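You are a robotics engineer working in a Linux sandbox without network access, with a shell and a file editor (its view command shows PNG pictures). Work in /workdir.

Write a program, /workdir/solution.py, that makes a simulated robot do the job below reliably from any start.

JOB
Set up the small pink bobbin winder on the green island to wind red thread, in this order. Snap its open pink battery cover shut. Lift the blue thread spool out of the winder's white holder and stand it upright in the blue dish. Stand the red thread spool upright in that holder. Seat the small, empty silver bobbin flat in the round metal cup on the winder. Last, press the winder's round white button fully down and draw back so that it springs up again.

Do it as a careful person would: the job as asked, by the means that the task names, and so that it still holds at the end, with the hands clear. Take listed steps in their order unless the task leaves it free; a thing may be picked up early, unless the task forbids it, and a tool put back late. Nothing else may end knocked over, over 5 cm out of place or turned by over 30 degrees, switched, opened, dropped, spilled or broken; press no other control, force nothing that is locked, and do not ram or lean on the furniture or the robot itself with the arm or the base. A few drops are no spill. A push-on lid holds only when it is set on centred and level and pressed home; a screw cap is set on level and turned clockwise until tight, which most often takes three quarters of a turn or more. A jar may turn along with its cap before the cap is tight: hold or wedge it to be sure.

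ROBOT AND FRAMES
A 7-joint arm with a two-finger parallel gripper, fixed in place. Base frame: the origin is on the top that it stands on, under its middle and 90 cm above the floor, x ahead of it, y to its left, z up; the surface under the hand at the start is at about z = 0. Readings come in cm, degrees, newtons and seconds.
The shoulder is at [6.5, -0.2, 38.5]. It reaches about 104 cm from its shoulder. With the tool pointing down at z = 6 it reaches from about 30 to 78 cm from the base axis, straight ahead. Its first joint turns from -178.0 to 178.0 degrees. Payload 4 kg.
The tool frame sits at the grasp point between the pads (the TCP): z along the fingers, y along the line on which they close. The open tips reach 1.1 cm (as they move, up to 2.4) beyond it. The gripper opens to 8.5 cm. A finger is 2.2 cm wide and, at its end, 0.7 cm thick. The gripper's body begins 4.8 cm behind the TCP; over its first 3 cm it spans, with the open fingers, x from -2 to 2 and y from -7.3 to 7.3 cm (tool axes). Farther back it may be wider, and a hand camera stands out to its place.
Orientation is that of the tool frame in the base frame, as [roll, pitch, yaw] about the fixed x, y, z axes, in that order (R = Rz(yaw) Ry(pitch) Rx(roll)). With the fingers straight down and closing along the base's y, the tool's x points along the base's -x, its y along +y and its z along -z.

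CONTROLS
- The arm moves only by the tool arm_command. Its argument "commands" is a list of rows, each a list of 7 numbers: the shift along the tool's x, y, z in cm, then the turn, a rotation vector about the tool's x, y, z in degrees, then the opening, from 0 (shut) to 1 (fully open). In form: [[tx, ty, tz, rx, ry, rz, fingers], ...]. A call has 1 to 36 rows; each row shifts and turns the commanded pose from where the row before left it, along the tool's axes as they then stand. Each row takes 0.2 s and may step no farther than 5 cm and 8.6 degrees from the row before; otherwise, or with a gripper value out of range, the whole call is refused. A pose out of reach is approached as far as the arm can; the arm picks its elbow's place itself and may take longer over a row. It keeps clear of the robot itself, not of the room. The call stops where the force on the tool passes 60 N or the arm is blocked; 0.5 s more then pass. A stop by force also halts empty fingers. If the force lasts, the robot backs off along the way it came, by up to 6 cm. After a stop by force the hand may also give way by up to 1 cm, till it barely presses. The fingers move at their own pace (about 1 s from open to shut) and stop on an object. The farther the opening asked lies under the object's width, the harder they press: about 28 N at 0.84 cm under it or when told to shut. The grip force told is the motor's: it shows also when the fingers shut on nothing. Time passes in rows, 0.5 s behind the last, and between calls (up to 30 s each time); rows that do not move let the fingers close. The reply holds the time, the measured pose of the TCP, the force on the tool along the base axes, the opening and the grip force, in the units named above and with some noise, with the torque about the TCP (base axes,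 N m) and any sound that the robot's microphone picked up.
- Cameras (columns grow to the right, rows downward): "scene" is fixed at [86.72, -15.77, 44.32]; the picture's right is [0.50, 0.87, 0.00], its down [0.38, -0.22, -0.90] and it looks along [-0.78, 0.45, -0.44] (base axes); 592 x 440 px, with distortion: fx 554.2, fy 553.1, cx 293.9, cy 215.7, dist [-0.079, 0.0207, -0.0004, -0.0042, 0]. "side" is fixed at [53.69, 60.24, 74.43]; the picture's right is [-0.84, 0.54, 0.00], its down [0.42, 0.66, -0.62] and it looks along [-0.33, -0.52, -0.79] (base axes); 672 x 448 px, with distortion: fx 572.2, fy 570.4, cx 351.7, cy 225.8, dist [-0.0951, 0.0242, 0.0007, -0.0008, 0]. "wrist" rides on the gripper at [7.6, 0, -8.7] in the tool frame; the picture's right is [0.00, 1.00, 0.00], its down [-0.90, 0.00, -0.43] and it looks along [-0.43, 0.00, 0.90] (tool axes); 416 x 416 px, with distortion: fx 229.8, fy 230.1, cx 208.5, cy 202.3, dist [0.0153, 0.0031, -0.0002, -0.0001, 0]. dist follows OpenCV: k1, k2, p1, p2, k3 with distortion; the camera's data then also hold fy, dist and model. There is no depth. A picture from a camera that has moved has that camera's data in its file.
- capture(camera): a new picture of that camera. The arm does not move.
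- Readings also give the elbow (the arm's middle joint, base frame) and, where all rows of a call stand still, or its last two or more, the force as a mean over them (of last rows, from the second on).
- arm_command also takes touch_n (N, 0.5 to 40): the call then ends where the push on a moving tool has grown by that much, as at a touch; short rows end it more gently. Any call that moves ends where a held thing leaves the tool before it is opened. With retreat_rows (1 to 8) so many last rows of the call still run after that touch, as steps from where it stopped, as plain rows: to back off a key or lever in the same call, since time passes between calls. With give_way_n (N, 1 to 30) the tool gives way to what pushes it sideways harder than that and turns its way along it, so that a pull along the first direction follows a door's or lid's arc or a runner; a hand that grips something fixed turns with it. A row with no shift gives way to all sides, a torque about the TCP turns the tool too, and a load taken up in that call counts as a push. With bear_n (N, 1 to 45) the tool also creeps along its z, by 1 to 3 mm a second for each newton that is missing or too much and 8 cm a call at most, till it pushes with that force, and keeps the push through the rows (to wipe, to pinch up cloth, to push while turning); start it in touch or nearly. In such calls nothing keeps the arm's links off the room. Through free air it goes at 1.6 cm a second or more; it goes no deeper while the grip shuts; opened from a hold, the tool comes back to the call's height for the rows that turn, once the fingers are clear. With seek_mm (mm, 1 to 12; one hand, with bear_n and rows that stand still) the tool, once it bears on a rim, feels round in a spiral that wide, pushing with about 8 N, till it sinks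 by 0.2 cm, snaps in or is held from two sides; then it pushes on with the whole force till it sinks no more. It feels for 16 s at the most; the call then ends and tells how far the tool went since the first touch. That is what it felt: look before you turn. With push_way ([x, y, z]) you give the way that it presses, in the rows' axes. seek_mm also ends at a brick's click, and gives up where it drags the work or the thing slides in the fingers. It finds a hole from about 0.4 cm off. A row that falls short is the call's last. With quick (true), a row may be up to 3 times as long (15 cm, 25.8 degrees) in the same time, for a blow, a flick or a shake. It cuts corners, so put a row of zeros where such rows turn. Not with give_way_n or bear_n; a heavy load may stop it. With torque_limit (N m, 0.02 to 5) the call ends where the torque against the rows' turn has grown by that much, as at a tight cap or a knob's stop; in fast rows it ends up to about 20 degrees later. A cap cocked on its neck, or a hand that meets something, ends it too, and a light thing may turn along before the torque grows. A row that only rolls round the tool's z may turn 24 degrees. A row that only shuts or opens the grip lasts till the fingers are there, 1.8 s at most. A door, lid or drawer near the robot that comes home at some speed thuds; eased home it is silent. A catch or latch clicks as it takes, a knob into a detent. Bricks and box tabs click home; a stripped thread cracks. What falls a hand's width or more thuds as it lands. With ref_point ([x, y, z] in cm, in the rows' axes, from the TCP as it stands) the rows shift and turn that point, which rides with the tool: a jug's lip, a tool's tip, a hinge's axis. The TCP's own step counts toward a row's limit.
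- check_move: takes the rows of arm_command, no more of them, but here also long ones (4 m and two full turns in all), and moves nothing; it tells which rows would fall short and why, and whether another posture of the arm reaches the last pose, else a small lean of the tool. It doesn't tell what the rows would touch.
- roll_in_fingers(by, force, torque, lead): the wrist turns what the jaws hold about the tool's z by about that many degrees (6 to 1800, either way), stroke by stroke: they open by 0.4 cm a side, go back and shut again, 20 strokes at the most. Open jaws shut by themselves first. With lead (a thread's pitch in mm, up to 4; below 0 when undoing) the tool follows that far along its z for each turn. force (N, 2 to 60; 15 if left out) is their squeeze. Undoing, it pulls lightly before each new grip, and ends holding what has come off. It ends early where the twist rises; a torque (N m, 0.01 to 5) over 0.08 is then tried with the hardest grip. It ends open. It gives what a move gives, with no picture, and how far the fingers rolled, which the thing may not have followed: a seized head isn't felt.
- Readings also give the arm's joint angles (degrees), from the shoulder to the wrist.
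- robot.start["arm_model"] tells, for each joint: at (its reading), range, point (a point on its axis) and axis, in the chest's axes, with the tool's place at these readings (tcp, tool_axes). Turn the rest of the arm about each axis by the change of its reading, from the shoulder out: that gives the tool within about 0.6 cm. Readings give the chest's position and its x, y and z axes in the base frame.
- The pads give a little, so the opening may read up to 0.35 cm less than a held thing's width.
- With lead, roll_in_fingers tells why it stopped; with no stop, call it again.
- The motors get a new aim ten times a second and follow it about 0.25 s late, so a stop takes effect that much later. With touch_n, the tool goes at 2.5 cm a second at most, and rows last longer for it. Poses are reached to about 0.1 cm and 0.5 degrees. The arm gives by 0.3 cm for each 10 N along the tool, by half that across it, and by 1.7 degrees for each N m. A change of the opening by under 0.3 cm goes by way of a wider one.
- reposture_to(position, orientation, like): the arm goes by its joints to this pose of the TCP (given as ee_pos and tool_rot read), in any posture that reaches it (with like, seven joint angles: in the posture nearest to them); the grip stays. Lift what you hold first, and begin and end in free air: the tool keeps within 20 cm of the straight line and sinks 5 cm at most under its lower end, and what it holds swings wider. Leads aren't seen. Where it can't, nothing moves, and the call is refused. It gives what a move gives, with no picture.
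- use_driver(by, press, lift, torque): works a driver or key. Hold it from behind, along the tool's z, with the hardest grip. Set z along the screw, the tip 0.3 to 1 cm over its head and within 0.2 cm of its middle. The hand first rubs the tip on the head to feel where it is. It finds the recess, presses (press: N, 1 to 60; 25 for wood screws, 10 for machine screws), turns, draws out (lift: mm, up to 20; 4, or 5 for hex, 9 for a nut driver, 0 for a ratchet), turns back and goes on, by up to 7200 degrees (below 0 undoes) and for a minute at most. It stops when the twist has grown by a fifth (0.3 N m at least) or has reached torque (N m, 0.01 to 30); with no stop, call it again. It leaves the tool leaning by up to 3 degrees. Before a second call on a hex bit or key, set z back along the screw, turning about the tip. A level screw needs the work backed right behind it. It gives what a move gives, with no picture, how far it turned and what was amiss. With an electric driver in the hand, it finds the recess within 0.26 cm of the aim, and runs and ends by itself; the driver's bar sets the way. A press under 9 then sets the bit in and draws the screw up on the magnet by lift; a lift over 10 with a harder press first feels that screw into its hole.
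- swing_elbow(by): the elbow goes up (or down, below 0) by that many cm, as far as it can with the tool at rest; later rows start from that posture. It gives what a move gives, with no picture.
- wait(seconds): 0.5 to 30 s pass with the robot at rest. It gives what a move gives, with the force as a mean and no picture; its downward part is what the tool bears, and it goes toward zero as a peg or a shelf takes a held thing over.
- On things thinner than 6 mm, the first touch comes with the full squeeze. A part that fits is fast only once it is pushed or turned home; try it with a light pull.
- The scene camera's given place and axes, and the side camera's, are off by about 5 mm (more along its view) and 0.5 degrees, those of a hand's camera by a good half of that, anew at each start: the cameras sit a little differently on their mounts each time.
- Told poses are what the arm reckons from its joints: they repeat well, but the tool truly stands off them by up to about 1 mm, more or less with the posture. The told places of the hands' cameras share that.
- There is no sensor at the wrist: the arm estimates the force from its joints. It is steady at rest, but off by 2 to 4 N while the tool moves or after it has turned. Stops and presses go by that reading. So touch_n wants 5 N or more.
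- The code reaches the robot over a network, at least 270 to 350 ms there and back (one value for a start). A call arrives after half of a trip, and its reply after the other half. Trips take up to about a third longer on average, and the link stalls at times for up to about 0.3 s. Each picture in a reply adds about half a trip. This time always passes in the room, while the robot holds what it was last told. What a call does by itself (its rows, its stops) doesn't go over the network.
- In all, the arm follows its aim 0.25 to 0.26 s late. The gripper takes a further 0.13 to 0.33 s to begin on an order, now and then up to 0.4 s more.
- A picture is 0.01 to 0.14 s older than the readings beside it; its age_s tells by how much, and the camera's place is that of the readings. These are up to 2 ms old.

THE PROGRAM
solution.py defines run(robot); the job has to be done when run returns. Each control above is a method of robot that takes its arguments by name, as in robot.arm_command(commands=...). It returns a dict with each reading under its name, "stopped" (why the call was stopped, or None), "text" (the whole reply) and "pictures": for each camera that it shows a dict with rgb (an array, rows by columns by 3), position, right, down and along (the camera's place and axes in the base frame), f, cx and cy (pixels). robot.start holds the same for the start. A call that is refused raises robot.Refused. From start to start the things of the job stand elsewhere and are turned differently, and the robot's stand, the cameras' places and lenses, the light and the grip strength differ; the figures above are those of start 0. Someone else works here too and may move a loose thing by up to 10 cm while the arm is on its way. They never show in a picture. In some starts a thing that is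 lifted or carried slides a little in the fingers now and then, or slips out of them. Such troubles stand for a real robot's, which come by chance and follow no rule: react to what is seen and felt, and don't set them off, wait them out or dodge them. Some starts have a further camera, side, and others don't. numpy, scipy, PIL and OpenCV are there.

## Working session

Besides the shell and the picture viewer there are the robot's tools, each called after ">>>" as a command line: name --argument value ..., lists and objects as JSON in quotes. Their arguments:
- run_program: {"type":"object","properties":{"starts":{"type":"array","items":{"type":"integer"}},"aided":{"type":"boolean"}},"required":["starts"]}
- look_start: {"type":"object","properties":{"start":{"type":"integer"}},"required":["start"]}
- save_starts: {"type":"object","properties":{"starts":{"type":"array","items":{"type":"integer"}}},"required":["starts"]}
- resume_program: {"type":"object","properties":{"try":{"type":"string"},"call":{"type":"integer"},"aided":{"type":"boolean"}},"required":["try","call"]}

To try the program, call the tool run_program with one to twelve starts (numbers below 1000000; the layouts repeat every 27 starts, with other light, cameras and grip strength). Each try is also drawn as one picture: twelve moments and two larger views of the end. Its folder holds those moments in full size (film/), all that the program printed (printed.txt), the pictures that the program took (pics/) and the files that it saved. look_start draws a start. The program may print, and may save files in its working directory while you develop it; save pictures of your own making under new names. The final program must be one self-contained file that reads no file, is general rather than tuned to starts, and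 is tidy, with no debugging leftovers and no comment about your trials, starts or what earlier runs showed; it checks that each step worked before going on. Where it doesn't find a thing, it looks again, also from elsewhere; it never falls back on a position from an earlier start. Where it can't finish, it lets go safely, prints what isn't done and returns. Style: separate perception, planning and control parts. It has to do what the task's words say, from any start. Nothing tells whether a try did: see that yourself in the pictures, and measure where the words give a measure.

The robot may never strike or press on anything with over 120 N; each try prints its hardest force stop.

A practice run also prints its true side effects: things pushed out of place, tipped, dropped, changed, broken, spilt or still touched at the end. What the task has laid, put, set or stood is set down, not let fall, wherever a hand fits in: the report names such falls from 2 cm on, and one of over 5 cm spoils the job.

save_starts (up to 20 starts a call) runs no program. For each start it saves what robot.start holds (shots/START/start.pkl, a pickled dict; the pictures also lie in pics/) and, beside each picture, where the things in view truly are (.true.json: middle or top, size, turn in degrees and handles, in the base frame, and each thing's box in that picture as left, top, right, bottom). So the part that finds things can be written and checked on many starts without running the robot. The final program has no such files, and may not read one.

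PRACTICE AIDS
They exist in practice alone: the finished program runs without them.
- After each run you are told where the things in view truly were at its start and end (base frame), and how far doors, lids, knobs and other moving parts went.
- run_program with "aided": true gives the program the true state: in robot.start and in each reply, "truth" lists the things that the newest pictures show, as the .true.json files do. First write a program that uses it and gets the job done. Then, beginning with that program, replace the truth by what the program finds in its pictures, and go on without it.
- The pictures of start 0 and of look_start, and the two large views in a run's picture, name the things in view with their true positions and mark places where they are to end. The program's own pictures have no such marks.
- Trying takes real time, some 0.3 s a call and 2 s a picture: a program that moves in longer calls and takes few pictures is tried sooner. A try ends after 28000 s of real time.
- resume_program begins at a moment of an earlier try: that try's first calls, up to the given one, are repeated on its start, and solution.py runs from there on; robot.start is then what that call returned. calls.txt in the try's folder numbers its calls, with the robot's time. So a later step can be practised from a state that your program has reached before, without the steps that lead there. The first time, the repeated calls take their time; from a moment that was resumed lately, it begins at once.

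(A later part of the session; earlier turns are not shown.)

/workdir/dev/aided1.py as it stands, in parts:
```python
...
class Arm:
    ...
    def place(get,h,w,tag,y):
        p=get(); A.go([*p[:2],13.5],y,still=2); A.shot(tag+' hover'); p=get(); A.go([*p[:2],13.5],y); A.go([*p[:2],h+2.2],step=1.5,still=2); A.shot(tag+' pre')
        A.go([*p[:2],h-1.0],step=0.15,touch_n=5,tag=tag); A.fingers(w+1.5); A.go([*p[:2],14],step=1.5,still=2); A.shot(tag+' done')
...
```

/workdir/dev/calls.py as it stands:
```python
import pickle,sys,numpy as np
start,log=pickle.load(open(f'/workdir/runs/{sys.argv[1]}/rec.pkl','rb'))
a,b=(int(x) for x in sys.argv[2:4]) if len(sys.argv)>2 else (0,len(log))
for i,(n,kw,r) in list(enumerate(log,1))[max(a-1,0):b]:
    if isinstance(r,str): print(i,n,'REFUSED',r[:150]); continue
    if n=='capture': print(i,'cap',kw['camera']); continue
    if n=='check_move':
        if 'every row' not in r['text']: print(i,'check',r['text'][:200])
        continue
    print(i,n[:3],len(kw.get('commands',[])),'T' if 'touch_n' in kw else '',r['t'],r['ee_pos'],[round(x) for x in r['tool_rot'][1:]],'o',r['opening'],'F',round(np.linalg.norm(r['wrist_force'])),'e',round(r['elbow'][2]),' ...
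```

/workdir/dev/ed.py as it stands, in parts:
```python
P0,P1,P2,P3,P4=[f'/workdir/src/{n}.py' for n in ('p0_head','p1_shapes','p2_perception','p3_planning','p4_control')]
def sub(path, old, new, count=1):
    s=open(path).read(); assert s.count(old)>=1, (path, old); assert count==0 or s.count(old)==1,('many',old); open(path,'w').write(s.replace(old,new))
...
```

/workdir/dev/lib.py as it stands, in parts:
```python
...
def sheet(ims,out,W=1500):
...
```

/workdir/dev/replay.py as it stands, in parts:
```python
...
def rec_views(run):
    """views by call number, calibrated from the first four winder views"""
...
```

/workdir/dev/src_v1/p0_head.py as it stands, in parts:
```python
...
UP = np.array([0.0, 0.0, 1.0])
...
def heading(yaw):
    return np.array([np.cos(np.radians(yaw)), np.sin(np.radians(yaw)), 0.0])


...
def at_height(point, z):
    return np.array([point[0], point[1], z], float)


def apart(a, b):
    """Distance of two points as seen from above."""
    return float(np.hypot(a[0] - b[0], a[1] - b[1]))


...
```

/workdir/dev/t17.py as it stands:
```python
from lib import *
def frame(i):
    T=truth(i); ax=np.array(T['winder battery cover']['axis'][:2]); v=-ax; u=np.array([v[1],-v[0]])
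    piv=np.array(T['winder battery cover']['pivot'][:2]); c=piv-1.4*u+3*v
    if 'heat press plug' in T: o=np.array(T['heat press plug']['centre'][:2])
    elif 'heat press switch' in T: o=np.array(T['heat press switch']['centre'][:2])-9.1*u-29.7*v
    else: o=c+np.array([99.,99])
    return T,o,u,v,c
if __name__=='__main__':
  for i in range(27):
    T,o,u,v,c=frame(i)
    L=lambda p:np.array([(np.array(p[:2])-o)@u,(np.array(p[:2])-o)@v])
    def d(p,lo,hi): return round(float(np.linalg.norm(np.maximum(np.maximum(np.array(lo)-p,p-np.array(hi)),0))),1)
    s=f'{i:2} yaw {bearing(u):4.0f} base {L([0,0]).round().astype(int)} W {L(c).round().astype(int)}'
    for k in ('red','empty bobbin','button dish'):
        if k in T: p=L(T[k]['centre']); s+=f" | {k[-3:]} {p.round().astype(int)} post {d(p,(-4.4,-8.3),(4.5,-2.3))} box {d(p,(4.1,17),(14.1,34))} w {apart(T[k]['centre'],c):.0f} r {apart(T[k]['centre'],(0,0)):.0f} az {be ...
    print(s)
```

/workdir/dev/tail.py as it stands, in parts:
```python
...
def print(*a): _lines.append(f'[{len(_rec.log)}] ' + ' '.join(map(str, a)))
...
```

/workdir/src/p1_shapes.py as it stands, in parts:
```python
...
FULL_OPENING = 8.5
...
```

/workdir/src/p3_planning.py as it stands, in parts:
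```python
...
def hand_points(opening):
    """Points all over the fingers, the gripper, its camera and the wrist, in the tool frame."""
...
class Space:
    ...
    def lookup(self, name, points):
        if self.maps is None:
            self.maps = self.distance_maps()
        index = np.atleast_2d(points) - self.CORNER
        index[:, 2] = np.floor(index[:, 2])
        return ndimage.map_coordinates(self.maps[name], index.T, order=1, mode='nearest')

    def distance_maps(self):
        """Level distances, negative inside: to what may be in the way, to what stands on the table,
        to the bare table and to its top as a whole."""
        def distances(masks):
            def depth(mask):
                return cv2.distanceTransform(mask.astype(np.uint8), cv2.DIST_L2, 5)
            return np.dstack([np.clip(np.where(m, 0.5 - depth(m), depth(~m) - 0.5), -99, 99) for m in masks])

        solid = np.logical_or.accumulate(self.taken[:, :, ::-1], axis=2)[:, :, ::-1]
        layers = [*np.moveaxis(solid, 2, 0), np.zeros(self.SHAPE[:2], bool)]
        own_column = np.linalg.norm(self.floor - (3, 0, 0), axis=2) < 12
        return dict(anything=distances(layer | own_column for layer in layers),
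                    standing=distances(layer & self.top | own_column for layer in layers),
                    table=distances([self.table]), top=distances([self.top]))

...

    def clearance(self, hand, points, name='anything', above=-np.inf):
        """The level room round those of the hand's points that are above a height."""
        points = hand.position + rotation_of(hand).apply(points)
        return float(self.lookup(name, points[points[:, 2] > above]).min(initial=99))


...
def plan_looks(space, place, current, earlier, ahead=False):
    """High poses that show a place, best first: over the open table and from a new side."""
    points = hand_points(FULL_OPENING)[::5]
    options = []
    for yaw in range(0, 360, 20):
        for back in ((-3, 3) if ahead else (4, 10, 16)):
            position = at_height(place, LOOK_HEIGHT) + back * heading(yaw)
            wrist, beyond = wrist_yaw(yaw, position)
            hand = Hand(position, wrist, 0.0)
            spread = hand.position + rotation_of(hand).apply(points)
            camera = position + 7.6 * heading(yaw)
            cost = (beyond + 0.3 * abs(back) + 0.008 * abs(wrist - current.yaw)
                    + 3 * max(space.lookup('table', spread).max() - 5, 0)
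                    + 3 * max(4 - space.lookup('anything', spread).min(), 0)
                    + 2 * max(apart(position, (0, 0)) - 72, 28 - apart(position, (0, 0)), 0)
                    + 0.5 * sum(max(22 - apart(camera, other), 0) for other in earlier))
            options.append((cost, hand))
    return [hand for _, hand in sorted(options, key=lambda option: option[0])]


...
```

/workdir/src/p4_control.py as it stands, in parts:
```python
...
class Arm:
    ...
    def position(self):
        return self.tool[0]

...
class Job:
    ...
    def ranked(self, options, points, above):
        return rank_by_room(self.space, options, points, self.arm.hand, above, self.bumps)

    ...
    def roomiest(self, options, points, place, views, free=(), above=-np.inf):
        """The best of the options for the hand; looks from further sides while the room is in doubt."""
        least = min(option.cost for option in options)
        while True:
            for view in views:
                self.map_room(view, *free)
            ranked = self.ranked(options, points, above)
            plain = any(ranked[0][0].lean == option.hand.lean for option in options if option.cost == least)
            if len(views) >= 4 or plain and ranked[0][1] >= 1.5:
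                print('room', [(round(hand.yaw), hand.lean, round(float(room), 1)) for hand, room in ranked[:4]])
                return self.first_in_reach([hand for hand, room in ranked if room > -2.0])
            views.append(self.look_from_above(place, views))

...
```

```bash
cd /workdir && sed -n 300,560p src/p2_perception.py; sed -n 322,338p src/p4_control.py; ls runs | tail -20; cat dev/notes.sh
```

```text
Sighting = namedtuple('Sighting', 'score place thing')


def best_first(sightings):
    return sorted(sightings, key=lambda sighting: -sighting.score)


def wood_around(view, place, radius):
    return view.share('wood', at_height(place, 0) + radius * spokes(UP, 24))


# ---- The winder.

def winder_sightings(view):
    mask = cv2.morphologyEx(view.colours['pink'], cv2.MORPH_OPEN, np.ones((3, 3), np.uint8))
    found = []
    for hint, _ in blobs(view, mask, 2.8, 12, 220)[:4]:
        trials = []
        for yaw in range(0, 360, 6):
            score, place = scan(view, winder_outline(view, Winder(*hint[:2], yaw)), at_height(hint, Winder.TOP), 4.0)
            trials.append((score, *place[:2], yaw))
        fits = [refit_winder(view, Winder(*trial[1:]), loose=True) for trial in sorted(trials)[-4:]]
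        winder, support = max(fits, key=lambda result: result[1])
        top = np.array([winder.at(u, v, Winder.TOP) for u in range(-4, 5) for v in range(-7, 8)])
        score = support * min(view.share('pink', top) / 0.45, 1) * min(wood_around(view, winder.centre, 13) / 0.4, 1)
        found.append(Sighting(score, winder.centre, winder))
    return best_first(found)


def refit_winder(view, winder, posts=(), loose=False):
    spread, reaches = ((2, 2, 6), (6, 4, 3, 2, 2)) if loose else ((0.3, 0.3, 0.3), (4, 2, 2))
    pose, support = fit(lambda x: [(view, winder_outline(view, Winder(*x), posts))], winder.pose, spread, reaches)
    return Winder(*pose), support


def calibrate(views, winder):
    """The wrist camera's true seat on its mount, from views of the winder from several sides."""
    def model(x):
        guess, seated = Winder(*x[:3]), [view.remounted(x[3:]) for view in views]
        spool = post_of(BLUE_SPOOL, standing(BLUE_SPOOL, guess.holder))
        return [(view, winder_outline(view, guess, [spool])) for view in seated]

    values, support = fit(model, [*winder.pose, 0, 0, 0, 0, 0, 0], (3, 3, 5, 0.4, 0.4, 0.6, 0.4, 0.4, 0.4),
                          (14, 10, 7, 5, 3, 2, 2))
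    return Winder(*values[:3]), values[3:], support


def cover_looks_shut(view, winder):
    """Seen from the side that it shuts toward, the cover hides the dark battery bay."""
    bay = np.array([winder.at(u, winder.COVER_V + v, winder.COVER_TOP)
                    for u in np.linspace(2.0, 3.6, 5) for v in np.linspace(-2.4, 2.4, 9)])
    return view.share('pink', bay) > 0.9


def lamp_is_lit(view, winder):
    around = winder.lamp + 0.6 * spokes(UP, 8)
    light = sample(view.rgb, view.project(np.vstack([winder.lamp, around]))[None])[0] @ LIGHT
    return light[0] > 0.7 * np.median(light[1:])


# ---- The dish.

def dish_body(centre):
    rim = at_height(centre, DISH_HEIGHT) + (DISH_RADIUS + 0.4) * spokes(UP, 24)
    return np.vstack([rim, at_height(centre, 0) + (DISH_RADIUS - 1.0) * spokes(UP, 24)])


def dish_sightings(view, posts=()):
    found = []
    for hint, _ in blobs(view, view.colours['blue'], 2.5, 12, 170)[:3]:
        place = at_height(hint, DISH_HEIGHT)
        for span in (5.0, 1.5):
            _, place = scan(view, dish_outline(view, place, posts), place, span)
        xy, support = fit(lambda x: [(view, dish_outline(view, x, posts))], place[:2], (2, 2), (6, 5, 4), 3.0)
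        wall = without_hidden(view, circle(view, at_height(xy, DISH_HEIGHT), UP, DISH_RADIUS - 0.7, ANY), posts)
        wall = wall.points[wall.visible]
        score = support * view.share('blue', wall) * min(view.shows(wall).sum() / 14, 1)
        score *= min(wood_around(view, xy, DISH_RADIUS + 2) / 0.3, 1)
        found.append(Sighting(score, at_height(xy, DISH_FLOOR), at_height(xy, DISH_FLOOR)))
    return best_first(found)


# ---- Spools and bobbin.

def fit_part(views, part, pose, spread, reaches=(4, 3, 2, 2), posts=()):
    """Refines a pose; spread tells how unsure its place (level and upward) and its tilt are."""
    turns = spokes(pose.axis, 4)[:2]

    def posed(x):
        return Pose(pose.centre + x[:3], Rotation.from_rotvec(x[3:] @ turns, degrees=True).apply(pose.axis))

    def model(x):
        return [(view, without_hidden(view, part_outline(view, part, posed(x)), posts)) for view in views]

    level, upward, tilt = spread
    values, support = fit(model, np.zeros(5), (level, level, upward, tilt, tilt), reaches)
    return posed(values), support


def fit_held(view, part, held):
    """A held part's pose in the tool frame. It can slide and swivel between the pads."""
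    def posed(x):
        return Pose(held.centre + x[:3], Rotation.from_euler('y', x[3], degrees=True).apply(held.axis))

    def model(x):
        return [(view, part_outline(view, part, from_frame(view.tool, posed(x))))]

    values, support = fit(model, np.zeros(4), (0.1, 0.05, 0.02, 1.0), (2, 2))
    if support < 0.55:
        trials = [fit(model, (0, 0, sunk, swivel), (0.3, 0.05, 0.2, 6.0), (5, 3, 2, 2))
                  for sunk in np.arange(-0.25, 0.45 * part.height, 0.25) for swivel in (0, -10, 10)]
        slid = max(trials, key=lambda trial: trial[1])
        if slid[1] > support + 0.15:
            values, support = slid
    return posed(values), support


def spot_hints(view, ground, z):
    """Places where a spot of about the bobbin's size stands out from a ground of given colours."""
    odd = view.oddness * (1 - view.hand)
    ground = np.max([view.colours[name] for name in ground], axis=0).astype(np.float32)
    found = []
    for size in (7, 11, 15, 21, 29):
        wide = (2 * size + 5, 2 * size + 5)
        spot = (cv2.blur(odd, (size, size)) - 1.3 * cv2.blur(odd, wide)) * (cv2.blur(ground, wide) > 0.55)
        for row, column in np.argwhere((spot > 0.1) & (spot == ndimage.maximum_filter(spot, size))):
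            point = view.on_plane((column, row), z)
            if within_reach(point) and 1.1 < size / view.scale(point) < 2.3:
                found.append((spot[row, column], point))
    hints = []
    for _, point in sorted(found, key=lambda spot: -spot[0]):
        if all(apart(point, other) > 1.5 for other in hints):
            hints.append(point)
    return hints[:8]


def flat_disc_support(view, place):
    """How well a flat disc, wider than the bobbin, explains the spot at a place."""
    def rim(xy):
        return circle(view, at_height(xy, 0.3), UP, 1.4, ANY, count=40)

    _, place = scan(view, rim(place), at_height(place, 0.3), 1.8)
    xy, support = fit(lambda x: [(view, rim(x))], place[:2], (0.5, 0.5), (2, 2))
    inner = sample(view.oddness, view.project(at_height(xy, 0.3) + 1.15 * spokes(UP, 24))[None])
    return support * float(np.mean(inner > 0.3))


def looks_right(view, part, pose):
    """How well the colours in and around a pose suit the part, from 0 to 1."""
    def mean(values, mask):
        return float(values[mask > 0].sum() / max(mask.sum(), 1))

    body = view.shape(body_of(part, pose)) & ~view.hand
    around = view.shape(body_of(part, pose, 0.6)) & ~view.shape(body_of(part, pose, 0.2)) & ~view.hand
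    if part.thread is None:
        inside, outside = mean(view.oddness, body), mean(view.oddness, around)
        return float(np.clip((inside - outside) / 0.55, 0, 1)) * (1 - outside)
    axis = axis_toward(view, pose)
    flange = view.shape(body_of(part._replace(height=0.3), Pose(pose.centre + (part.height / 2 - 0.15) * axis, axis)))
    thread = view.shape(body_of(part._replace(radius=1.2, height=part.height - 1.0), pose)) & ~flange & ~view.hand
    depth = cv2.distanceTransform(thread, cv2.DIST_L2, 3)
    core = (depth > min(2.0, 0.6 * depth.max())).astype(np.uint8)
    colour, red = view.colours[part.thread], view.colours['red']
    return min(mean(colour, core) / 0.6, 1.0) * (1 - mean(colour, flange) ** 2) * (1 - mean(red, around))


def follow_part(view, part, pose, span=1.8, by_colour=True):
    """A sighting of a part that is turned as in pose, at its height and within span of its place."""
    _, centre = scan(view, part_outline(view, part, pose), pose.centre, span)
    pose, support = fit_part([view], part, pose._replace(centre=centre), (0.5, 0.01, 0.1), (2, 2))
    score = support * looks_right(view, part, pose) if by_colour else support
    if part.thread is None and score > 0.2 and pose.centre[2] < 1.1:
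        flat = flat_disc_support(view, view.on_plane(view.project(pose.centre), 0.3))
        score *= 1 - np.clip((flat - 0.5) / 0.25, 0, 0.9)
    return Sighting(float(score), pose.centre, pose)


def sight_part(view, part, hint, floor, may_lie, span=1.8):
    """The best sighting near a hint of a part that stands on a floor, or maybe lies on it."""
    def resting(height, axis):
        return Pose(view.on_plane(view.project(hint), floor + height), axis)

    poses = [resting(part.height / 2, UP)]
    if may_lie:
        poses.append(max((resting(part.radius, heading(yaw)) for yaw in range(0, 180, 10)),
                         key=lambda pose: scan(view, part_outline(view, part, pose), pose.centre, span)[0]))
    return best_first([follow_part(view, part, pose, span) for pose in poses])[0]


def part_sightings(view, part, winder, dish, fallen):
    """Sightings of a part upright on the table or, if it has fallen, anywhere and anyhow."""
    if part.thread is None:
        hints = spot_hints(view, ('wood', 'pink', 'blue') if fallen else ('wood',), 0.8)
    else:
        colour = view.colours[part.thread]
        if dish is not None and part.thread == 'blue':
            colour = colour & ~view.shape(dish_body(dish))
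        hints = [point for point, _ in blobs(view, colour, 2.2, 0.3, 16)[:5]]
    found = []
    for hint in hints:
        on_top = view.on_plane(view.project(hint), Winder.TOP + part.radius)
        if winder.covers(on_top):
            if fallen and (part.thread or min(apart(on_top, p) for p in (winder.button, winder.holder)) > 1.6):
                found.append(sight_part(view, part, hint, Winder.TOP, True))
        elif dish is not None and apart(hint, dish) < DISH_RADIUS:
            if fallen:
                found.append(sight_part(view, part, hint, DISH_FLOOR, True))
        elif wood_around(view, hint, 3.0) > 0.3:
            found.append(sight_part(view, part, hint, 0.0, fallen))
    if fallen and dish is not None and part.thread == 'blue' and view.shows(dish).all():
        found.append(sight_part(view, part, dish + 2 * UP, DISH_FLOOR, True, 4.0))
    return best_first(found)


def crossing(origins, points):
    """The point nearest to the rays from origins through points, and how far it is off them."""
    squares = [np.eye(3) - np.outer(ray, ray) for ray in unit(np.array(points) - origins)]
    point = np.linalg.solve(np.sum(squares, axis=0) + 1e-6 * np.eye(3), sum(s @ o for s, o in zip(squares, origins)))
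    return point, max(np.linalg.norm(s @ (point - o)) for s, o in zip(squares, origins))


def locate_part(views, part, place, span):
    """A part's pose, however it leans or lies, from views from different sides; and its support."""
    axes = [UP] + [np.cos(np.radians(tilt)) * UP + np.sin(np.radians(tilt)) * heading(yaw)
                   for tilt, step, end in ((22, 45, 360), (45, 30, 360), (68, 24, 360), (90, 12, 180))
                   for yaw in range(0, end, step)]
    trials = []
    for axis in axes:
        scores, points = zip(*[scan(view, part_outline(view, part, Pose(place, axis)), place, span) for view in views])
        centre, off = crossing([view.position for view in views], points)
        trials.append((np.mean(scores) - 0.4 * off - max(0.4 - centre[2], 0), Pose(centre, axis)))
    trials.sort(key=lambda trial: -trial[0])
    fits = [fit_part(views, part, pose, (0.5, 0.5, 12.0), (3, 2, 2)) for _, pose in trials[:5]]
    pose, support = max(fits, key=lambda result: result[1])
    return pose._replace(axis=pose.axis if pose.axis[2] >= 0 else -pose.axis), support




def judge_seat(views, part, seat):
    """Whether a part stands straight and all the way down in a seat; and its pose, if it shows."""
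    expected = standing(part, seat)
    seated, agreement = fit_part(views, part, expected, (0.15, 0.01, 0.1), (3, 2, 2))
    pose, support = locate_part(views, part, expected.centre, 2.0)
    alike = tilt_of(pose) < 9 and np.linalg.norm(pose.centre - expected.centre) < 0.4
    print('seat', part.name, round(agreement, 2), (seated.centre - expected.centre).round(2), round(support, 2), round(tilt_of(pose), 1))
    if alike and support > 0.5 or agreement > max(support - 0.2, 0.45):
        return True, seated
    return False, pose if support > 0.5 else None
        winder, high = self.find_winder()
        other_side = self.look_from_above(winder.centre, [high])
        turn = 85 if self.arm.hand.yaw > self.yaw else -85
        hands = [Hand(at_height(winder.centre, NEAR_HEIGHT) - 3 * heading(yaw), yaw, 0.0)
                 for yaw in (self.yaw + turn, self.yaw - turn, self.yaw)]
        self.move([raised(hands[0], LOOK_HEIGHT - NEAR_HEIGHT)])
        views = [high]
        for hand in hands:
            self.move([hand], touch=15, rest=3)
            views.append(self.look())
        winder, mount, support = calibrate(views, winder)
        print('calibrated', winder.pose.round(2), mount.round(2), round(support, 2))
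        if support < 0.6:
            raise Setback("the winder doesn't look as it should")
        self.winder, self.arm.mount = winder, mount
        self.on_winder[BLUE_SPOOL] = into_frame(winder.frame, standing(BLUE_SPOOL, winder.holder))
        self.space.forget_all_but_table()
005_start5
005_start6
005_start7
006_start4
007_start4
008_start1
008_start21
008_start4
009_start2
010_start2
011_start0
011_start1
011_start18
011_start21
011_start3
011_start4
012_start0
012_start1
012_start18
012_start4
#!/bin/bash
# brief notes of a batch: notes.sh NNN
for d in /workdir/runs/$1_start*; do echo "== $(basename $d)"; python3 - $d <<'P'
import sys,re
L=open(sys.argv[1]+'/notes.txt').read().split('\n'); out=[]; mins={}
for l in L:
    m=re.match(r'\[(\d+)\] (held|pre|winder|dish|hover|in dish|calibrated) ?(.*)',l)
    if m:
        k=m[2]; v=re.findall(r'-?\d+\.\d*',m[3]); 
        if k=='calibrated': v=v[-1:]
        v=float(v[0]) if v else 0.; mins[k]=min(mins.get(k,9),v)
        if k=='held':
            d=[abs(float(x)) for x in re.findall(r'-?\d+\.\d*',m[3])[1:4]]
            if max(d)>0.2: out.append(l)
        if v>=0.5 or k=='dish' and v>.3: continue
    if re.match(r'\[\d+\] seek',l):
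        v=re.findall(r'\((\d\.\d+),',l)
        if v and float(v[0])>0.6: continue
    if re.match(r'\[\d+\] room',l):
        v=re.findall(r'\((-?\d+), (\S+), (\S+?)\)',l)
        if v and float(v[0][1])==0 and float(v[0][2])>=1.5: continue
    if 'stopped' in l and 'Setback' not in l:
        d=[abs(float(x)) for x in re.findall(r'-?\d+\.\d*',l)]
        if max(d)<0.16: continue
    m=re.match(r'\[\d+\] seat \D+(\S+) \[.*\] (\S+) (\S+)',l)
    if m and float(m[1])>.6 and float(m[2])-float(m[1])<.13: continue
    if l and 'button True True' not in l: out.append(l)
print('\n'.join(x[:200] for x in out)); print('   min',mins)
P
done
```

```bash
cd /workdir && cat dev/t14.py dev/t22.py dev/replay.py; head -30 runs/012_start1/notes.txt; python3 dev/t17.py
```

```text
from replay import *
import lib
ims=[]
orig=lib.rank_by_room
def rk(space,options,points,current,above,b):
    r=orig(space,options,points,current,above,b)
    print(lib.FAKE.i,[(round(h.yaw),h.lean,round(room,1)) for h,room in r[:6]])
    h=r[0][0]; ims.append(hmap(space,h.position,20,marks=h.position+rotation_of(h).apply(points[::5])))
    return r
lib.rank_by_room=rk
f=Fake(sys.argv[1]); f.log=f.log[:int(sys.argv[2])]; lib.FAKE=f
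try: lib.run(f)
except Done as e: print(e)
sheet(ims,'/workdir/dev/a.png',1500)
# room ranking from recorded views
from replay import *
ims=[]
for run,idx,c in (('011_start18',(64,68,71,74),(68.2,7.6)),('011_start1',(69,72,105),(53.1,-27.5)),('011_start3',(71,74),(40.8,-14.7))):
    V,W=rec_views(run); S=Space(); p=standing(RED_SPOOL,at_height(c,0))
    for i,v in V.items():
        if v.tool is None and i<60: S.note_table(v)
        elif v.tool is not None and i<16: S.carve(v)
    for i in idx: S.carve(V[i],[(body_of(RED_SPOOL,p,.3),0)]); print(i,[round(s.score,2) for s in part_sightings(V[i],RED_SPOOL,W,None,False)],end=' ')
    t=time.time(); R=rank_by_room(S,grasp_options(RED_SPOOL,p),hand_points(5.15),Hand(np.zeros(3),-90,0),-np.inf)
    print(run,[(round(h.yaw),h.lean,round(r,1)) for h,r in R[:8]],round(time.time()-t,2))
    h=R[0][0]; ims.append(hmap(S,c,20,marks=h.position+rotation_of(h).apply(hand_points(5.15)[::3])))
    ims.append(cv2.resize(np.dstack([S.wood,S.table,S.top]).astype(np.uint8)[::-1,::-1]*255,None,fx=2,fy=2))
sheet(ims,'a.png',1400)
from lib import *
import lib, traceback
class Done(BaseException): pass
class Fake:
    class Refused(Exception): pass
    def __init__(s,run,strict=True):
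        s.start,s.log=pickle.load(open(f'/workdir/runs/{run}/rec.pkl','rb')); s.i=0
    def __getattr__(s,name):
        def call(**kw):
            if s.i>=len(s.log): raise Done('end of log')
            n,k,r=s.log[s.i]
            if n!=name: raise Done(f'diverged at {s.i+1}: {name} vs {n}')
            s.i+=1
            if isinstance(r,str): raise s.Refused(r)
            return r
        return call
def replay(run):
    f=Fake(run); lib.FAKE=f
    try: lib.run(f)
    except Done as e: print(e)
    except Exception: traceback.print_exc()
    return f
def rec_views(run):
    """views by call number, calibrated from the first four winder views"""
    start,log=pickle.load(open(f'/workdir/runs/{run}/rec.pkl','rb'))
    class R: pass
    r=R(); r.start=start; A=Arm(r); V={}
    for i,(n,kw,rep) in enumerate(log,1):
        if isinstance(rep,str) or n=='check_move': continue
        if n!='capture': A.note(rep); continue
        if kw['camera']!='wrist': V[i]=View(rep['pictures'][kw['camera']]); continue
        r.capture=lambda camera,rep=rep:rep; V[i]=A.look()
    I=[i for i in V if V[i].tool]; k=next(j for j,i in enumerate(I) if V[i].tool[0][2]<16)
    W,m,s=calibrate([V[i] for i in I[k-1:k+3]],winder_sightings(V[I[k-1]])[0].thing)
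    for i in I: V[i]=V[i].remounted(m).mask_fingers()
    return V,W
def hmap(space,c,span=30,marks=()):
    solid=np.logical_or.accumulate(space.taken[:,:,::-1],axis=2).sum(2)
    i,j=np.round(np.array(c[:2])-space.CORNER[:2]).astype(int); H=np.pad(solid,span,constant_values=23)[i:i+2*span+1,j:j+2*span+1]
    im=cv2.applyColorMap((H*11).astype(np.uint8),cv2.COLORMAP_JET)[::-1,::-1,::-1]; im=cv2.resize(im,None,fx=6,fy=6,interpolation=cv2.INTER_NEAREST)
    for p in [np.array(c),*marks]:
        d=(np.array(c[:2])-p[:2]+span+.5)*6; cv2.circle(im,(int(d[1]),int(d[0])),1,(255,255,255),-1)
    return im
[8] seek winder [43. -1.  0.] [(0.68, 0.73, array([43. ,  0.1,  0. ])), (0.22, 0.0, array([74.1, 12. ,  0. ]))]
[23] calibrated [4.3050e+01 3.0000e-02 3.5996e+02] [ 0.03  0.02 -0.48 -0.14  0.03  0.01] 0.92
[25] winder 0.72 [ 0.01 -0.01 -0.04]
[39] seek dish [50. 25.  0.] [(1.0, 1.0, array([49.9, 24.9,  0.4]))]
[50] room [(-90, 0.0, -2.5), (90, 0.0, -2.5), (-75, 0.0, -2.5), (-105, 0.0, -2.5)]
[50] Setback: no pose for this is in reach.
[56] seek dish [49. 24.  0.] [(1.0, 1.0, array([49.9, 24.9,  0.4]))]
[67] room [(-90, 0.0, -2.5), (90, 0.0, -2.5), (-75, 0.0, -2.5), (-105, 0.0, -2.5)]
[67] Setback: no pose for this is in reach.
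[73] seek dish [49. 24.  0.] [(1.0, 1.0, array([49.9, 24.9,  0.4]))]
[85] room [(-90, 0.0, -2.5), (90, 0.0, -2.5), (-75, 0.0, -2.5), (-105, 0.0, -2.5)]
[85] Setback: no pose for this is in reach.
[91] seek dish [49. 24.  0.] [(1.0, 1.0, array([50. , 24.9,  0.4]))]
[104] room [(-90, 0.0, -2.5), (90, 0.0, -2.5), (-75, 0.0, -2.5), (-105, 0.0, -2.5)]
[104] Setback: no pose for this is in reach.
[110] seek dish [49. 24.  0.] [(1.0, 1.0, array([50. , 25. ,  0.4]))]
[121] room [(-90, 0.0, -2.5), (90, 0.0, -2.5), (-75, 0.0, -2.5), (-105, 0.0, -2.5)]
[121] Setback: no pose for this is in reach.
[127] seek dish [49. 24.  0.] [(1.0, 1.0, array([50. , 25. ,  0.4]))]
[139] room [(-90, 0.0, -2.5), (90, 0.0, -2.5), (-75, 0.0, -2.5), (-105, 0.0, -2.5)]
[139] Setback: no pose for this is in reach.
[145] seek dish [49. 24.  0.] [(1.0, 1.0, array([50. , 25. ,  0.4]))]
[156] room [(-90, 0.0, -2.5), (90, 0.0, -2.5), (-75, 0.0, -2.5), (-105, 0.0, -2.5)]
[156] Setback: no pose for this is in reach.
[162] seek dish [49. 24.  0.] [(1.0, 1.0, array([50. , 25. ,  0.4]))]
[174] room [(-90, 0.0, -2.5), (90, 0.0, -2.5), (-75, 0.0, -2.5), (-105, 0.0, -2.5)]
[174] Setback: no pose for this is in reach.
[175] Gave up, as it went wrong too often. Not done: stand the blue spool in the dish, stand the red spool in the holder, seat the bobbin in the cup, make sure that the blue spool still stands, press the button.
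 0 yaw    0 base [-142 -117] W [-99 -99] | red [ -88 -100] post 124.6 box 149.4 w 11 r 56 az 18 | bin [-117 -101] post 146.3 box 169.5 w 18 r 30 az 33 | ish [-115  -87] post 135.3 box 157.7 w 20 r 41 az 49
 1 yaw    0 base [-60  26] W [-16  26] | red [-6 -2] post 2.1 box 21.4 w 29 r 60 az -27 | bin [-22  45] post 50.5 box 28.0 w 20 r 43 az 27 | ish [-10  51] post 53.5 box 21.8 w 26 r 56 az 27
 2 yaw    0 base [-59  21] W [-16  17] | red [-26  26] post 35.0 box 29.7 w 12 r 34 az 8 | bin [-13  32] post 35.0 box 17.1 w 15 r 48 az 13 | ish [-20  44] post 48.7 box 26.4 w 27 r 45 az 30
 3 yaw    0 base [-59  26] W [-21  30] | red [-19  11] post 19.6 box 23.6 w 19 r 43 az -20 | bin [-7 35] post 37.0 box 11.0 w 15 r 53 az 9 | ish [-25  46] post 52.6 box 31.8 w 17 r 40 az 31
 4 yaw    0 base [-60  21] W [-16  24] | red [-1 23] post 25.2 box 5.2 w 15 r 58 az 2 | bin [-1 36] post 38.1 box 5.4 w 20 r 60 az 14 | ish [-7 48] post 50.1 box 17.5 w 26 r 59 az 27
 5 yaw  -45 base [ -43 -149] W [   0 -141] | red [ -10 -149] post 141.0 box 166.8 w 13 r 33 az -46 | bin [ -15 -114] post 106.4 box 132.5 w 30 r 44 az 6 | ish [   5 -123] post 114.5 box 139.8 w 19 r 55 az -17
 6 yaw    0 base [-60  26] W [-16  26] | red [-36   4] post 31.9 box 41.9 w 29 r 32 az -43 | bin [-28  39] post 47.5 box 32.7 w 18 r 34 az 22 | ish [-7 47] post 49.0 box 16.6 w 23 r 57 az 22
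 7 yaw   45 base [-60  41] W [-17  21] | red [-42   0] post 37.4 box 48.9 w 33 r 45 az -21 | bin [-5 51] post 53.2 box 19.3 w 32 r 55 az 55 | ish [-25  45] post 51.4 box 31.3 w 25 r 34 az 51
 8 yaw    0 base [-130 -113] W [-99 -99] | red [ -90 -119] post 139.5 box 165.0 w 22 r 41 az -8 | bin [-110  -82] post 129.2 box 151.5 w 20 r 37 az 57 | ish [-79 -99] post 117.8 box 143.1 w 20 r 53 az 15
 9 yaw   45 base [-184    5] W [-141    0] | red [-165  -21] post 161.2 box 173.4 w 32 r 32 az -9 | bin [-156   18] post 152.8 box 159.9 w 24 r 31 az 71 | ish [-134   16] post 130.5 box 137.7 w 17 r 51 az 58
10 yaw  -90 base [-60  21] W [-16  35] | red [-28  31] post 40.8 box 32.2 w 12 r 33 az -72 | bin [-36  36] post 49.6 box 40.2 w 20 r 28 az -57 | ish [-10  51] post 53.6 box 21.8 w 17 r 58 az -59
11 yaw    0 base [-54  21] W [-20  30] | red [-18  14] post 21.1 box 21.9 w 16 r 37 az -10 | bin [-29  39] post 48.1 box 33.3 w 13 r 32 az 35 | ish [-22  49] post 54.3 box 29.8 w 19 r 44 az 41
12 yaw    0 base [-59  21] W [-16  18] | red [-5  1] post 3.5 box 18.1 w 21 r 58 az -20 | bin [-23  29] post 36.8 box 27.6 w 13 r 37 az 13 | ish [-12  36] post 39.5 box 16.0 w 19 r 50 az 18
13 yaw    0 base [-60  26] W [-12  30] | red [-22  -4] post 17.9 box 34.0 w 36 r 48 az -39 | bin [-28  47] post 55.1 box 35.2 w 24 r 38 az 35 | ish [-10  51] post 53.5 box 21.8 w 21 r 56 az 27
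14 yaw    0 base [-60  21] W [-16  20] | red [-27  21] post 32.3 box 31.3 w 11 r 32 az -0 | bin [-45  49] post 65.5 box 51.2 w 41 r 32 az 63 | ish [-23  41] post 46.9 box 28.0 w 22 r 41 az 29
15 yaw    0 base [-60  16] W [-27  30] | red [-15  19] post 24.2 box 19.1 w 16 r 45 az 5 | bin [-49  53] post 71.0 box 56.6 w 32 r 38 az 75 | ish [-5 31] post 33.2 box 9.0 w 22 r 57 az 15
16 yaw    0 base [-60  26] W [-16  20] | red [-28  18] post 31.1 box 32.2 w 12 r 32 az -14 | bin [-21  36] post 42.0 box 25.3 w 17 r 40 az 15 | ish [-9 49] post 51.1 box 19.8 w 29 r 55 az 24
17 yaw  -45 base [-55  26] W [-17  13] | red [-17   0] post 13.1 box 27.3 w 13 r 45 az -80 | bin [-36   7] post 33.0 box 41.3 w 20 r 26 az -90 | ish [-16  38] post 42.2 box 20.1 w 25 r 41 az -27
18 yaw   45 base [-60  41] W [-17  11] | red [-6 -2] post 1.6 box 21.4 w 17 r 69 az 6 | bin [-3 35] post 36.9 box 6.9 w 27 r 57 az 39 | ish [-24  41] post 47.6 box 29.4 w 30 r 35 az 45
19 yaw    0 base [-60  21] W [-29  30] | red [-15   9] post 15.4 box 20.7 w 25 r 46 az -15 | bin [-32  50] post 59.4 box 39.4 w 21 r 41 az 47 | ish [-13  27] post 30.7 box 17.5 w 16 r 47 az 8
20 yaw   45 base [-60  26] W [-17  27] | red [-25  -5] post 20.3 box 36.1 w 32 r 46 az 4 | bin [-34  33] post 45.8 box 38.0 w 18 r 27 az 60 | ish [ 8 52] post 54.4 box 18.0 w 35 r 72 az 66
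21 yaw    0 base [-60  26] W [-16  25] | red [-4  5] post 7.6 box 14.0 w 24 r 60 az -20 | bin [-10  39] post 41.9 box 15.4 w 15 r 51 az 15 | ish [-29  52] post 59.5 box 37.7 w 29 r 40 az 41
22 yaw  -90 base [-54  16] W [-16  23] | red [-26  16] post 28.4 box 29.9 w 11 r 29 az -89 | bin [-42  51] post 64.8 box 48.9 w 38 r 37 az -20 | ish [-12  42] post 44.8 box 18.1 w 19 r 50 az -58
23 yaw    0 base [-60  21] W [-16  13] | red [-10   2] post 7.2 box 20.6 w 13 r 53 az -21 | bin [-29  32] post 42.2 box 33.3 w 23 r 32 az 20 | ish [-7 29] post 31.4 box 11.5 w 18 r 53 az 9
24 yaw  -90 base [-60  21] W [-11  30] | red [-33  24] post 39.3 box 37.4 w 23 r 27 az -82 | bin [-29  37] post 45.9 box 33.0 w 19 r 35 az -63 | ish [-2 50] post 52.1 box 17.0 w 22 r 64 az -63
25 yaw  -45 base [-60  26] W [-17  24] | red [-30  20] post 33.9 box 34.4 w 14 r 30 az -57 | bin [-33  24] post 38.8 box 36.8 w 16 r 27 az -48 | ish [-23  50] post 56.0 box 31.9 w 27 r 44 az -11
26 yaw    0 base [-60  41] W [-11  30] | red [-34  21] post 37.5 box 38.2 w 25 r 32 az -38 | bin [ 0 54] post 56.5 box 20.6 w 27 r 61 az 13 | ish [-20  50] post 54.3 box 28.5 w 22 r 41 az 13
```

```bash
cd /workdir && cat > dev/t23.py <<'E'
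# looks of a run: camera places and pictures
from replay import *
run=sys.argv[1]; a,b=int(sys.argv[2]),int(sys.argv[3])
V,W=rec_views(run); ims=[]
for i,v in V.items():
    if a<=i<=b and v.tool is not None:
        print(i,v.position.round(1))
        im=v.rgb.copy(); im[v.colours['wood']>0]=im[v.colours['wood']>0]*0.6+np.array([0,100,0]); ims.append(im.astype(np.uint8))
sheet(ims,'a.png',1700)
E
cd dev && python3 t23.py 012_start1 1 50
```

```text
8 [ 44.8 -12.2  38.1]
12 [52.1  7.6 38.2]
16 [47.9 -0.5 23.6]
21 [38.2 -0.2 23.6]
23 [43.  -4.7 23.6]
25 [43.  -9.1 23.6]
34 [48.4 -9.3 23.7]
39 [47.2 13.1 38.2]
42 [67.5 24.8 38.3]
46 [27.3 16.6 38.1]
50 [61.8  4.1 38.1]
```

View /workdir/dev/a.png

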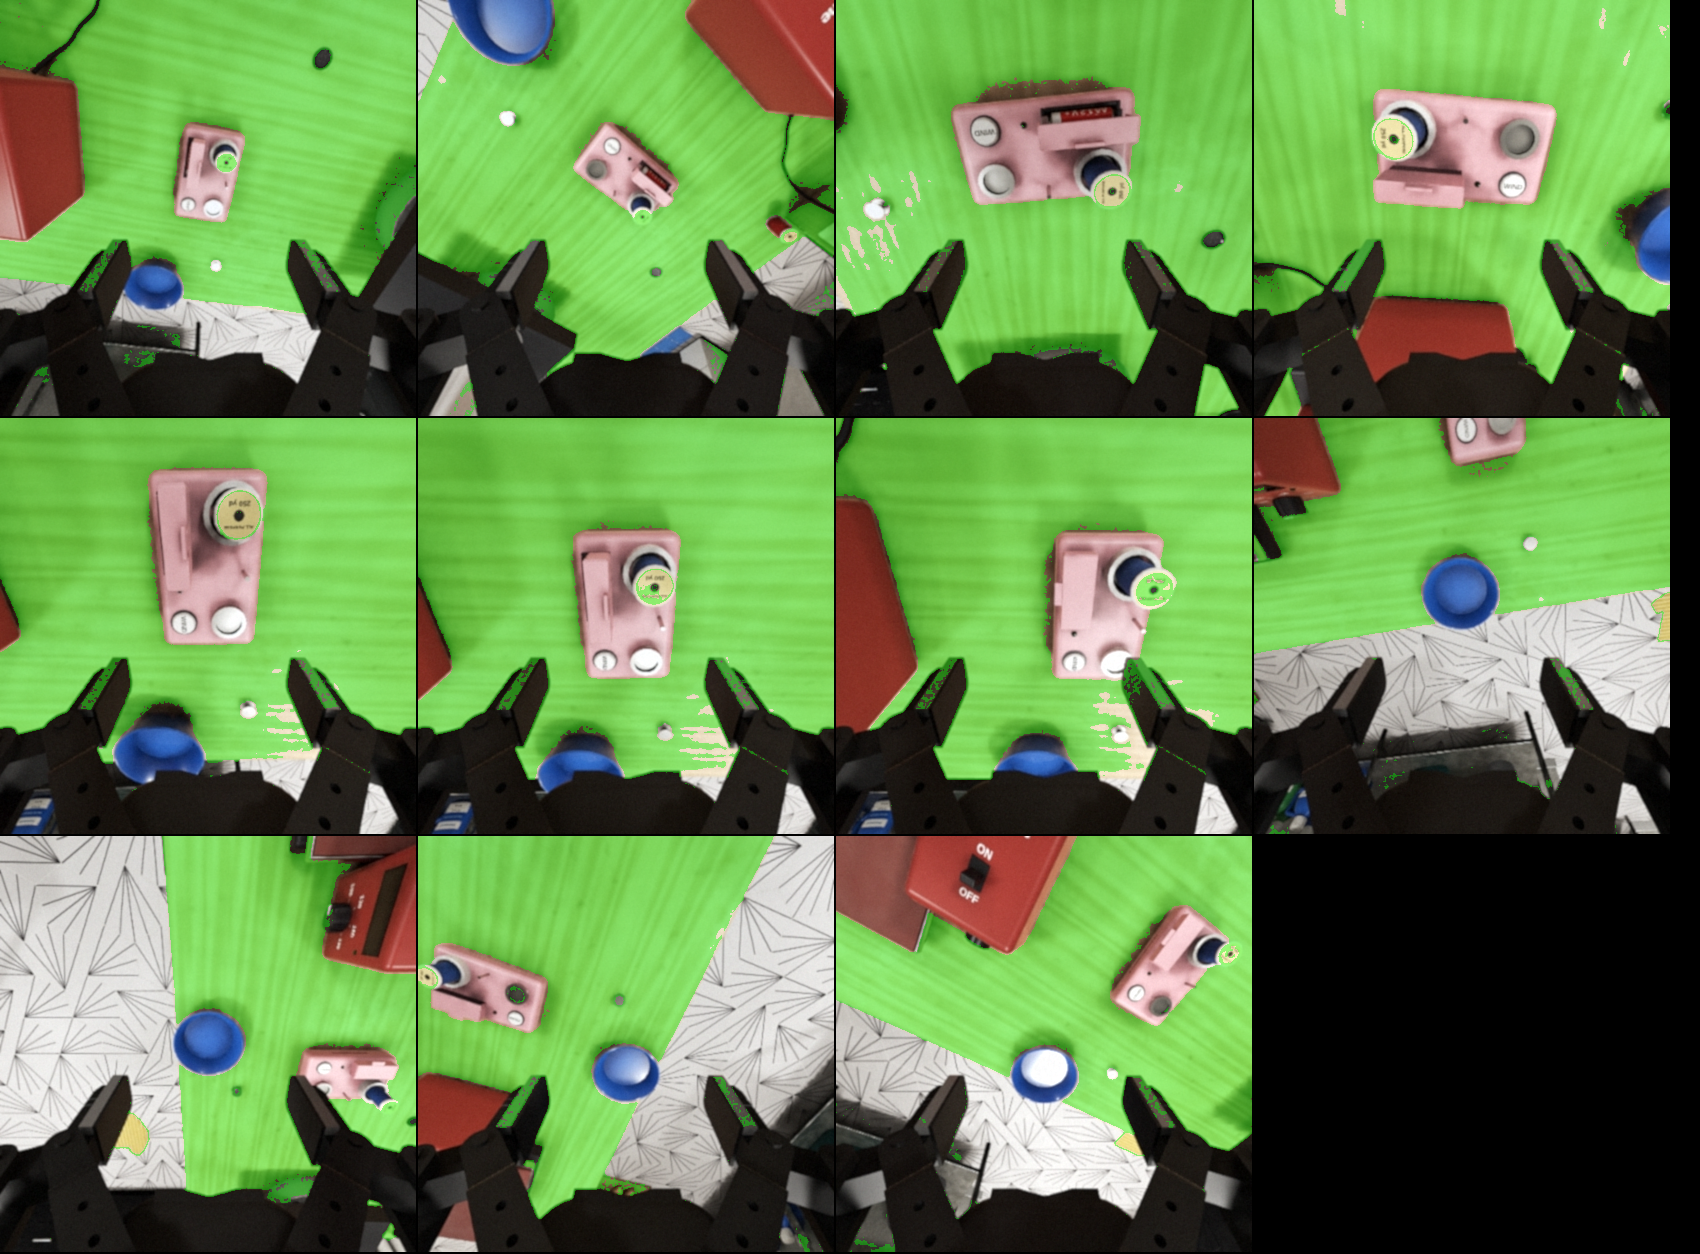

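```bash
cd /workdir && cat dev/ed.py && PYTHONPATH=dev python3 - <<'E'
from ed import *
sub(P3,"""        own_column = np.linalg.norm(self.floor - (3, 0, 0), axis=2) < 12
""","""        own_column = np.linalg.norm(self.floor - (3, 0, 0), axis=2) < 12
        inside = ndimage.binary_erosion(self.top, iterations=4)
""")
sub(P3,"distances(layer & self.top | own_column","distances(layer & inside | own_column")
sub(P3,"""    def clearance(self, hand""","""    def doubts(self, place):
        \"\"\"Some of the cells over the table round a place that count as taken.\"\"\"
        near = self.top & (np.linalg.norm(self.floor - at_height(place, 0), axis=2) < 12)
        return self.cells[self.taken & near[..., None]][::7]

    def testable(self, cells, camera):
        \"\"\"The share of these cells that a camera would see against the bare table.\"\"\"
        behind = camera + (cells - camera) * camera[2] / (camera[2] - cells[:, 2:])
        return float(np.sum(self.lookup('table', behind) < 0) / max(len(cells), 20))

    def clearance(self, hand""")
sub(P3,"""best first: over the open table and from a new side.\"\"\"
    points = hand_points(FULL_OPENING)[::5]
""","""best first: over the open table, from a new side, and so that
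    they show whether there is room round the place.\"\"\"
    points, doubts = hand_points(FULL_OPENING)[::5], space.doubts(place)
""")
sub(P3,"camera = position + 7.6 * heading(yaw)","camera = position + 7.6 * heading(yaw) + 8.7 * UP")
sub(P3,"""                    + 0.5 * sum(max(22 - apart(camera, other), 0) for other in earlier))""",
"""                    + 0.5 * sum(max(22 - apart(camera, other), 0) for other in earlier)
                    - (16 * space.testable(doubts, camera) if earlier else 0))""")
sub(P4,"[hand for hand, room in ranked if room > -2.0]","[hand for hand, room in ranked if room > min(ranked[0][1], 0.0) - 1.0]")
E
grep -h "bobbin stopped\|seat bobbin\|red spool stopped" runs/01[012]*/notes.txt -H | sed 's/runs.//; s/.notes.txt//'
```

```text
P0,P1,P2,P3,P4=[f'/workdir/src/{n}.py' for n in ('p0_head','p1_shapes','p2_perception','p3_planning','p4_control')]
def sub(path, old, new, count=1):
    s=open(path).read(); assert s.count(old)>=1, (path, old); assert count==0 or s.count(old)==1,('many',old); open(path,'w').write(s.replace(old,new))
def between(path,a,b,new):
    s=open(path).read(); i=s.index(a); j=s.index(b,i) if b else len(s); open(path,'w').write(s[:i]+new+s[j:])
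010_start2:[84] red spool stopped [-0.    0.07  0.  ]
010_start2:[119] bobbin stopped [-0.04  0.07  0.01]
010_start2:[126] seat bobbin [-0.02 -0.06 -0.02] 4.5 0.83
011_start21:[107] red spool stopped [0.05 0.04 0.04]
011_start21:[141] bobbin stopped [-0.04  0.08  0.51]
011_start21:[144] bobbin stopped [ 0.04 -0.03  0.01]
011_start21:[151] seat bobbin [-0.08 -0.02 -0.01] 6.7 0.91
011_start4:[87] red spool stopped [-0.07 -0.09  0.01]
011_start4:[131] bobbin stopped [ 0.01 -0.07 -0.02]
011_start4:[138] seat bobbin [0.02 0.17 0.17] 13.3 0.68
011_start4:[138] seat bobbin [0.17 0.21 0.29] 32.0 0.76
012_start0:[103] red spool stopped [-0.03 -0.02  0.01]
012_start0:[154] bobbin stopped [-0.03 -0.05  0.42]
012_start0:[158] bobbin stopped [ 0.11 -0.    0.12]
012_start0:[165] seat bobbin 0.67 [ 0.06 -0.04 -0.  ] 0.61 70.4
012_start18:[125] red spool stopped [-0.04  0.03  0.2 ]
012_start18:[191] bobbin stopped [-0.02  0.1   0.38]
012_start18:[196] bobbin stopped [0.03 0.01 0.39]
012_start18:[201] bobbin stopped [ 0.24 -0.04  0.44]
012_start18:[206] bobbin stopped [-0.19  0.02  0.5 ]
012_start18:[211] bobbin stopped [ 0.    0.22 -0.02]
012_start18:[218] seat bobbin 0.68 [-0.02  0.02 -0.  ] 0.81 7.1
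012_start4:[176] red spool stopped [0.01 0.07 0.13]
012_start4:[226] bobbin stopped [-0.04 -0.    0.02]
012_start4:[233] seat bobbin 0.71 [-0.02  0.09  0.  ] 0.74 16.9
```

```bash
cd /workdir && sed -n '/\[17[0-9]\]/,$p' runs/012_start18/notes.txt; python3 dev/calls.py 012_start18 178 214; cat runs/012_start18/printed.txt | tail -5; ls runs/012_start18
```

```text
[170] room [(45, 0.0, 4.1), (60, 0.0, 3.5), (-60, 0.0, 3.4), (-75, 0.0, 3.6)]
[176] hover bobbin 0.84 [0.21 0.12 0.  ] 45 0.0
[178] pre 0.96 [-0.04 -0.    0.  ]
[183] held 0.91 [-0.01 -0.04 -0.  ] -0.1
[186] held 0.97 [ 0.   -0.02 -0.  ] -0.5
[186] winder 0.85 [ 0.05 -0.05 -0.08]
[188] held 0.94 [-0.02 -0.01 -0.  ] -0.7
[188] winder 0.71 [ 0.01  0.   -0.03]
[191] bobbin stopped [-0.02  0.1   0.38]
[193] held 0.82 [-0.04 -0.   -0.  ] -0.4
[193] winder 0.72 [0.   0.02 0.  ]
[196] bobbin stopped [0.03 0.01 0.39]
[198] held 0.76 [-0.01  0.    0.  ] -0.1
[198] winder 0.71 [-0.02  0.01  0.03]
[201] bobbin stopped [ 0.24 -0.04  0.44]
[203] held 0.73 [0. 0. 0.] 0.1
[203] winder 0.7 [-0.01 -0.02  0.01]
[206] bobbin stopped [-0.19  0.02  0.5 ]
[208] held 0.97 [ 0.02 -0.    0.  ] 0.1
[208] winder 0.68 [ 0.02 -0.   -0.01]
[211] bobbin stopped [ 0.    0.22 -0.02]
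[218] seat bobbin 0.68 [-0.02  0.02 -0.  ] 0.81 7.1
[220] winder 0.8 [-0.   -0.01 -0.01]
[227] button True True
[227] The winder is set up.
178 cap wrist
179 arm 3  416.3 [39.56, 42.36, 2.97] [0, 45] o 4.32 F 2 e 40 j7 44  
180 arm 3  417.8 [39.71, 42.22, 2.99] [0, 45] o 4.32 F 2 e 40 j7 45  
181 arm 1  419.6 [39.71, 42.22, 2.98] [0, 45] o 1.95 F 2 e 40 j7 45  
182 arm 10  422.5 [39.67, 42.23, 12.58] [0, 45] o 1.95 F 0 e 46 j7 44  
183 cap wrist
185 arm 20  428.2 [47.04, 11.34, 12.57] [0, -45] o 1.95 F 1 e 45 j7 6  
186 cap wrist
187 arm 7 T 431.8 [47.05, 11.23, 8.28] [0, -46] o 1.95 F 2 e 42 j7 6  
188 cap wrist
189 arm 3  433.8 [46.95, 11.36, 8.31] [0, -46] o 1.95 F 1 e 42 j7 6  
190 arm 3  435.3 [47.04, 11.29, 8.33] [0, -46] o 1.95 F 1 e 42 j7 6  
191 arm 20 T 438.1 [47.0, 11.36, 7.46] [0, -46] o 1.95 F 0 e 42 j7 6 stopped in row 10: the force on the tool changed b 
192 arm 3 T 439.8 [47.05, 11.22, 8.28] [-1, -45] o 1.95 F 2 e 42 j7 7  
193 cap wrist
194 arm 3  441.8 [47.06, 11.39, 8.29] [-1, -45] o 1.95 F 2 e 42 j7 6  
195 arm 3  443.2 [47.02, 11.26, 8.28] [-1, -45] o 1.95 F 2 e 42 j7 7  
196 arm 20 T 445.8 [47.06, 11.29, 7.47] [-1, -45] o 1.95 F 1 e 42 j7 7 stopped in row 9: the force on the tool changed by 
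197 arm 3 T 447.4 [46.98, 11.21, 8.32] [0, -46] o 1.95 F 1 e 43 j7 6  
198 cap wrist
199 arm 3  449.4 [47.22, 11.39, 8.29] [0, -46] o 1.95 F 1 e 43 j7 6  
200 arm 3  450.9 [47.23, 11.22, 8.29] [0, -46] o 1.95 F 1 e 43 j7 6  
201 arm 20 T 453.6 [47.27, 11.22, 7.52] [0, -46] o 1.95 F 2 e 42 j7 6 stopped in row 9: the force on the tool changed by 
202 arm 3 T 455.2 [47.07, 11.24, 8.25] [0, -45] o 1.95 F 1 e 43 j7 7  
203 cap wrist
204 arm 3  457.2 [46.87, 11.32, 8.25] [0, -45] o 1.95 F 1 e 43 j7 7  
205 arm 3  458.6 [46.79, 11.25, 8.25] [0, -45] o 1.95 F 2 e 43 j7 7  
206 arm 20 T 461.4 [46.83, 11.26, 7.58] [0, -45] o 1.92 F 1 e 43 j7 7 stopped in row 10: the force on the tool changed b 
207 arm 3 T 462.9 [47.0, 11.24, 8.29] [0, -46] o 1.92 F 1 e 43 j7 7  
208 cap wrist
209 arm 3  464.9 [47.04, 11.52, 8.27] [0, -46] o 1.92 F 1 e 43 j7 6  
210 arm 3  466.4 [47.04, 11.51, 8.27] [0, -46] o 1.92 F 1 e 43 j7 6  
211 arm 20 T 469.9 [47.04, 11.45, 7.06] [0, -46] o 1.92 F 2 e 43 j7 6 stopped in row 13: the force on the tool changed b 
212 arm 1  471.3 [47.03, 11.46, 7.06] [0, -46] o 3.51 F 1 e 43 j7 6  
213 arm 8  473.8 [47.04, 11.43, 14.51] [0, -46] o 3.51 F 1 e 48 j7 5  
214 arm 1  475.8 [47.04, 11.42, 14.5] [0, -46] o 8.52 F 1 e 48 j7 5  
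calls.txt
film
film.png
notes.txt
pics
printed.txt
rec.pkl
solution.py
```

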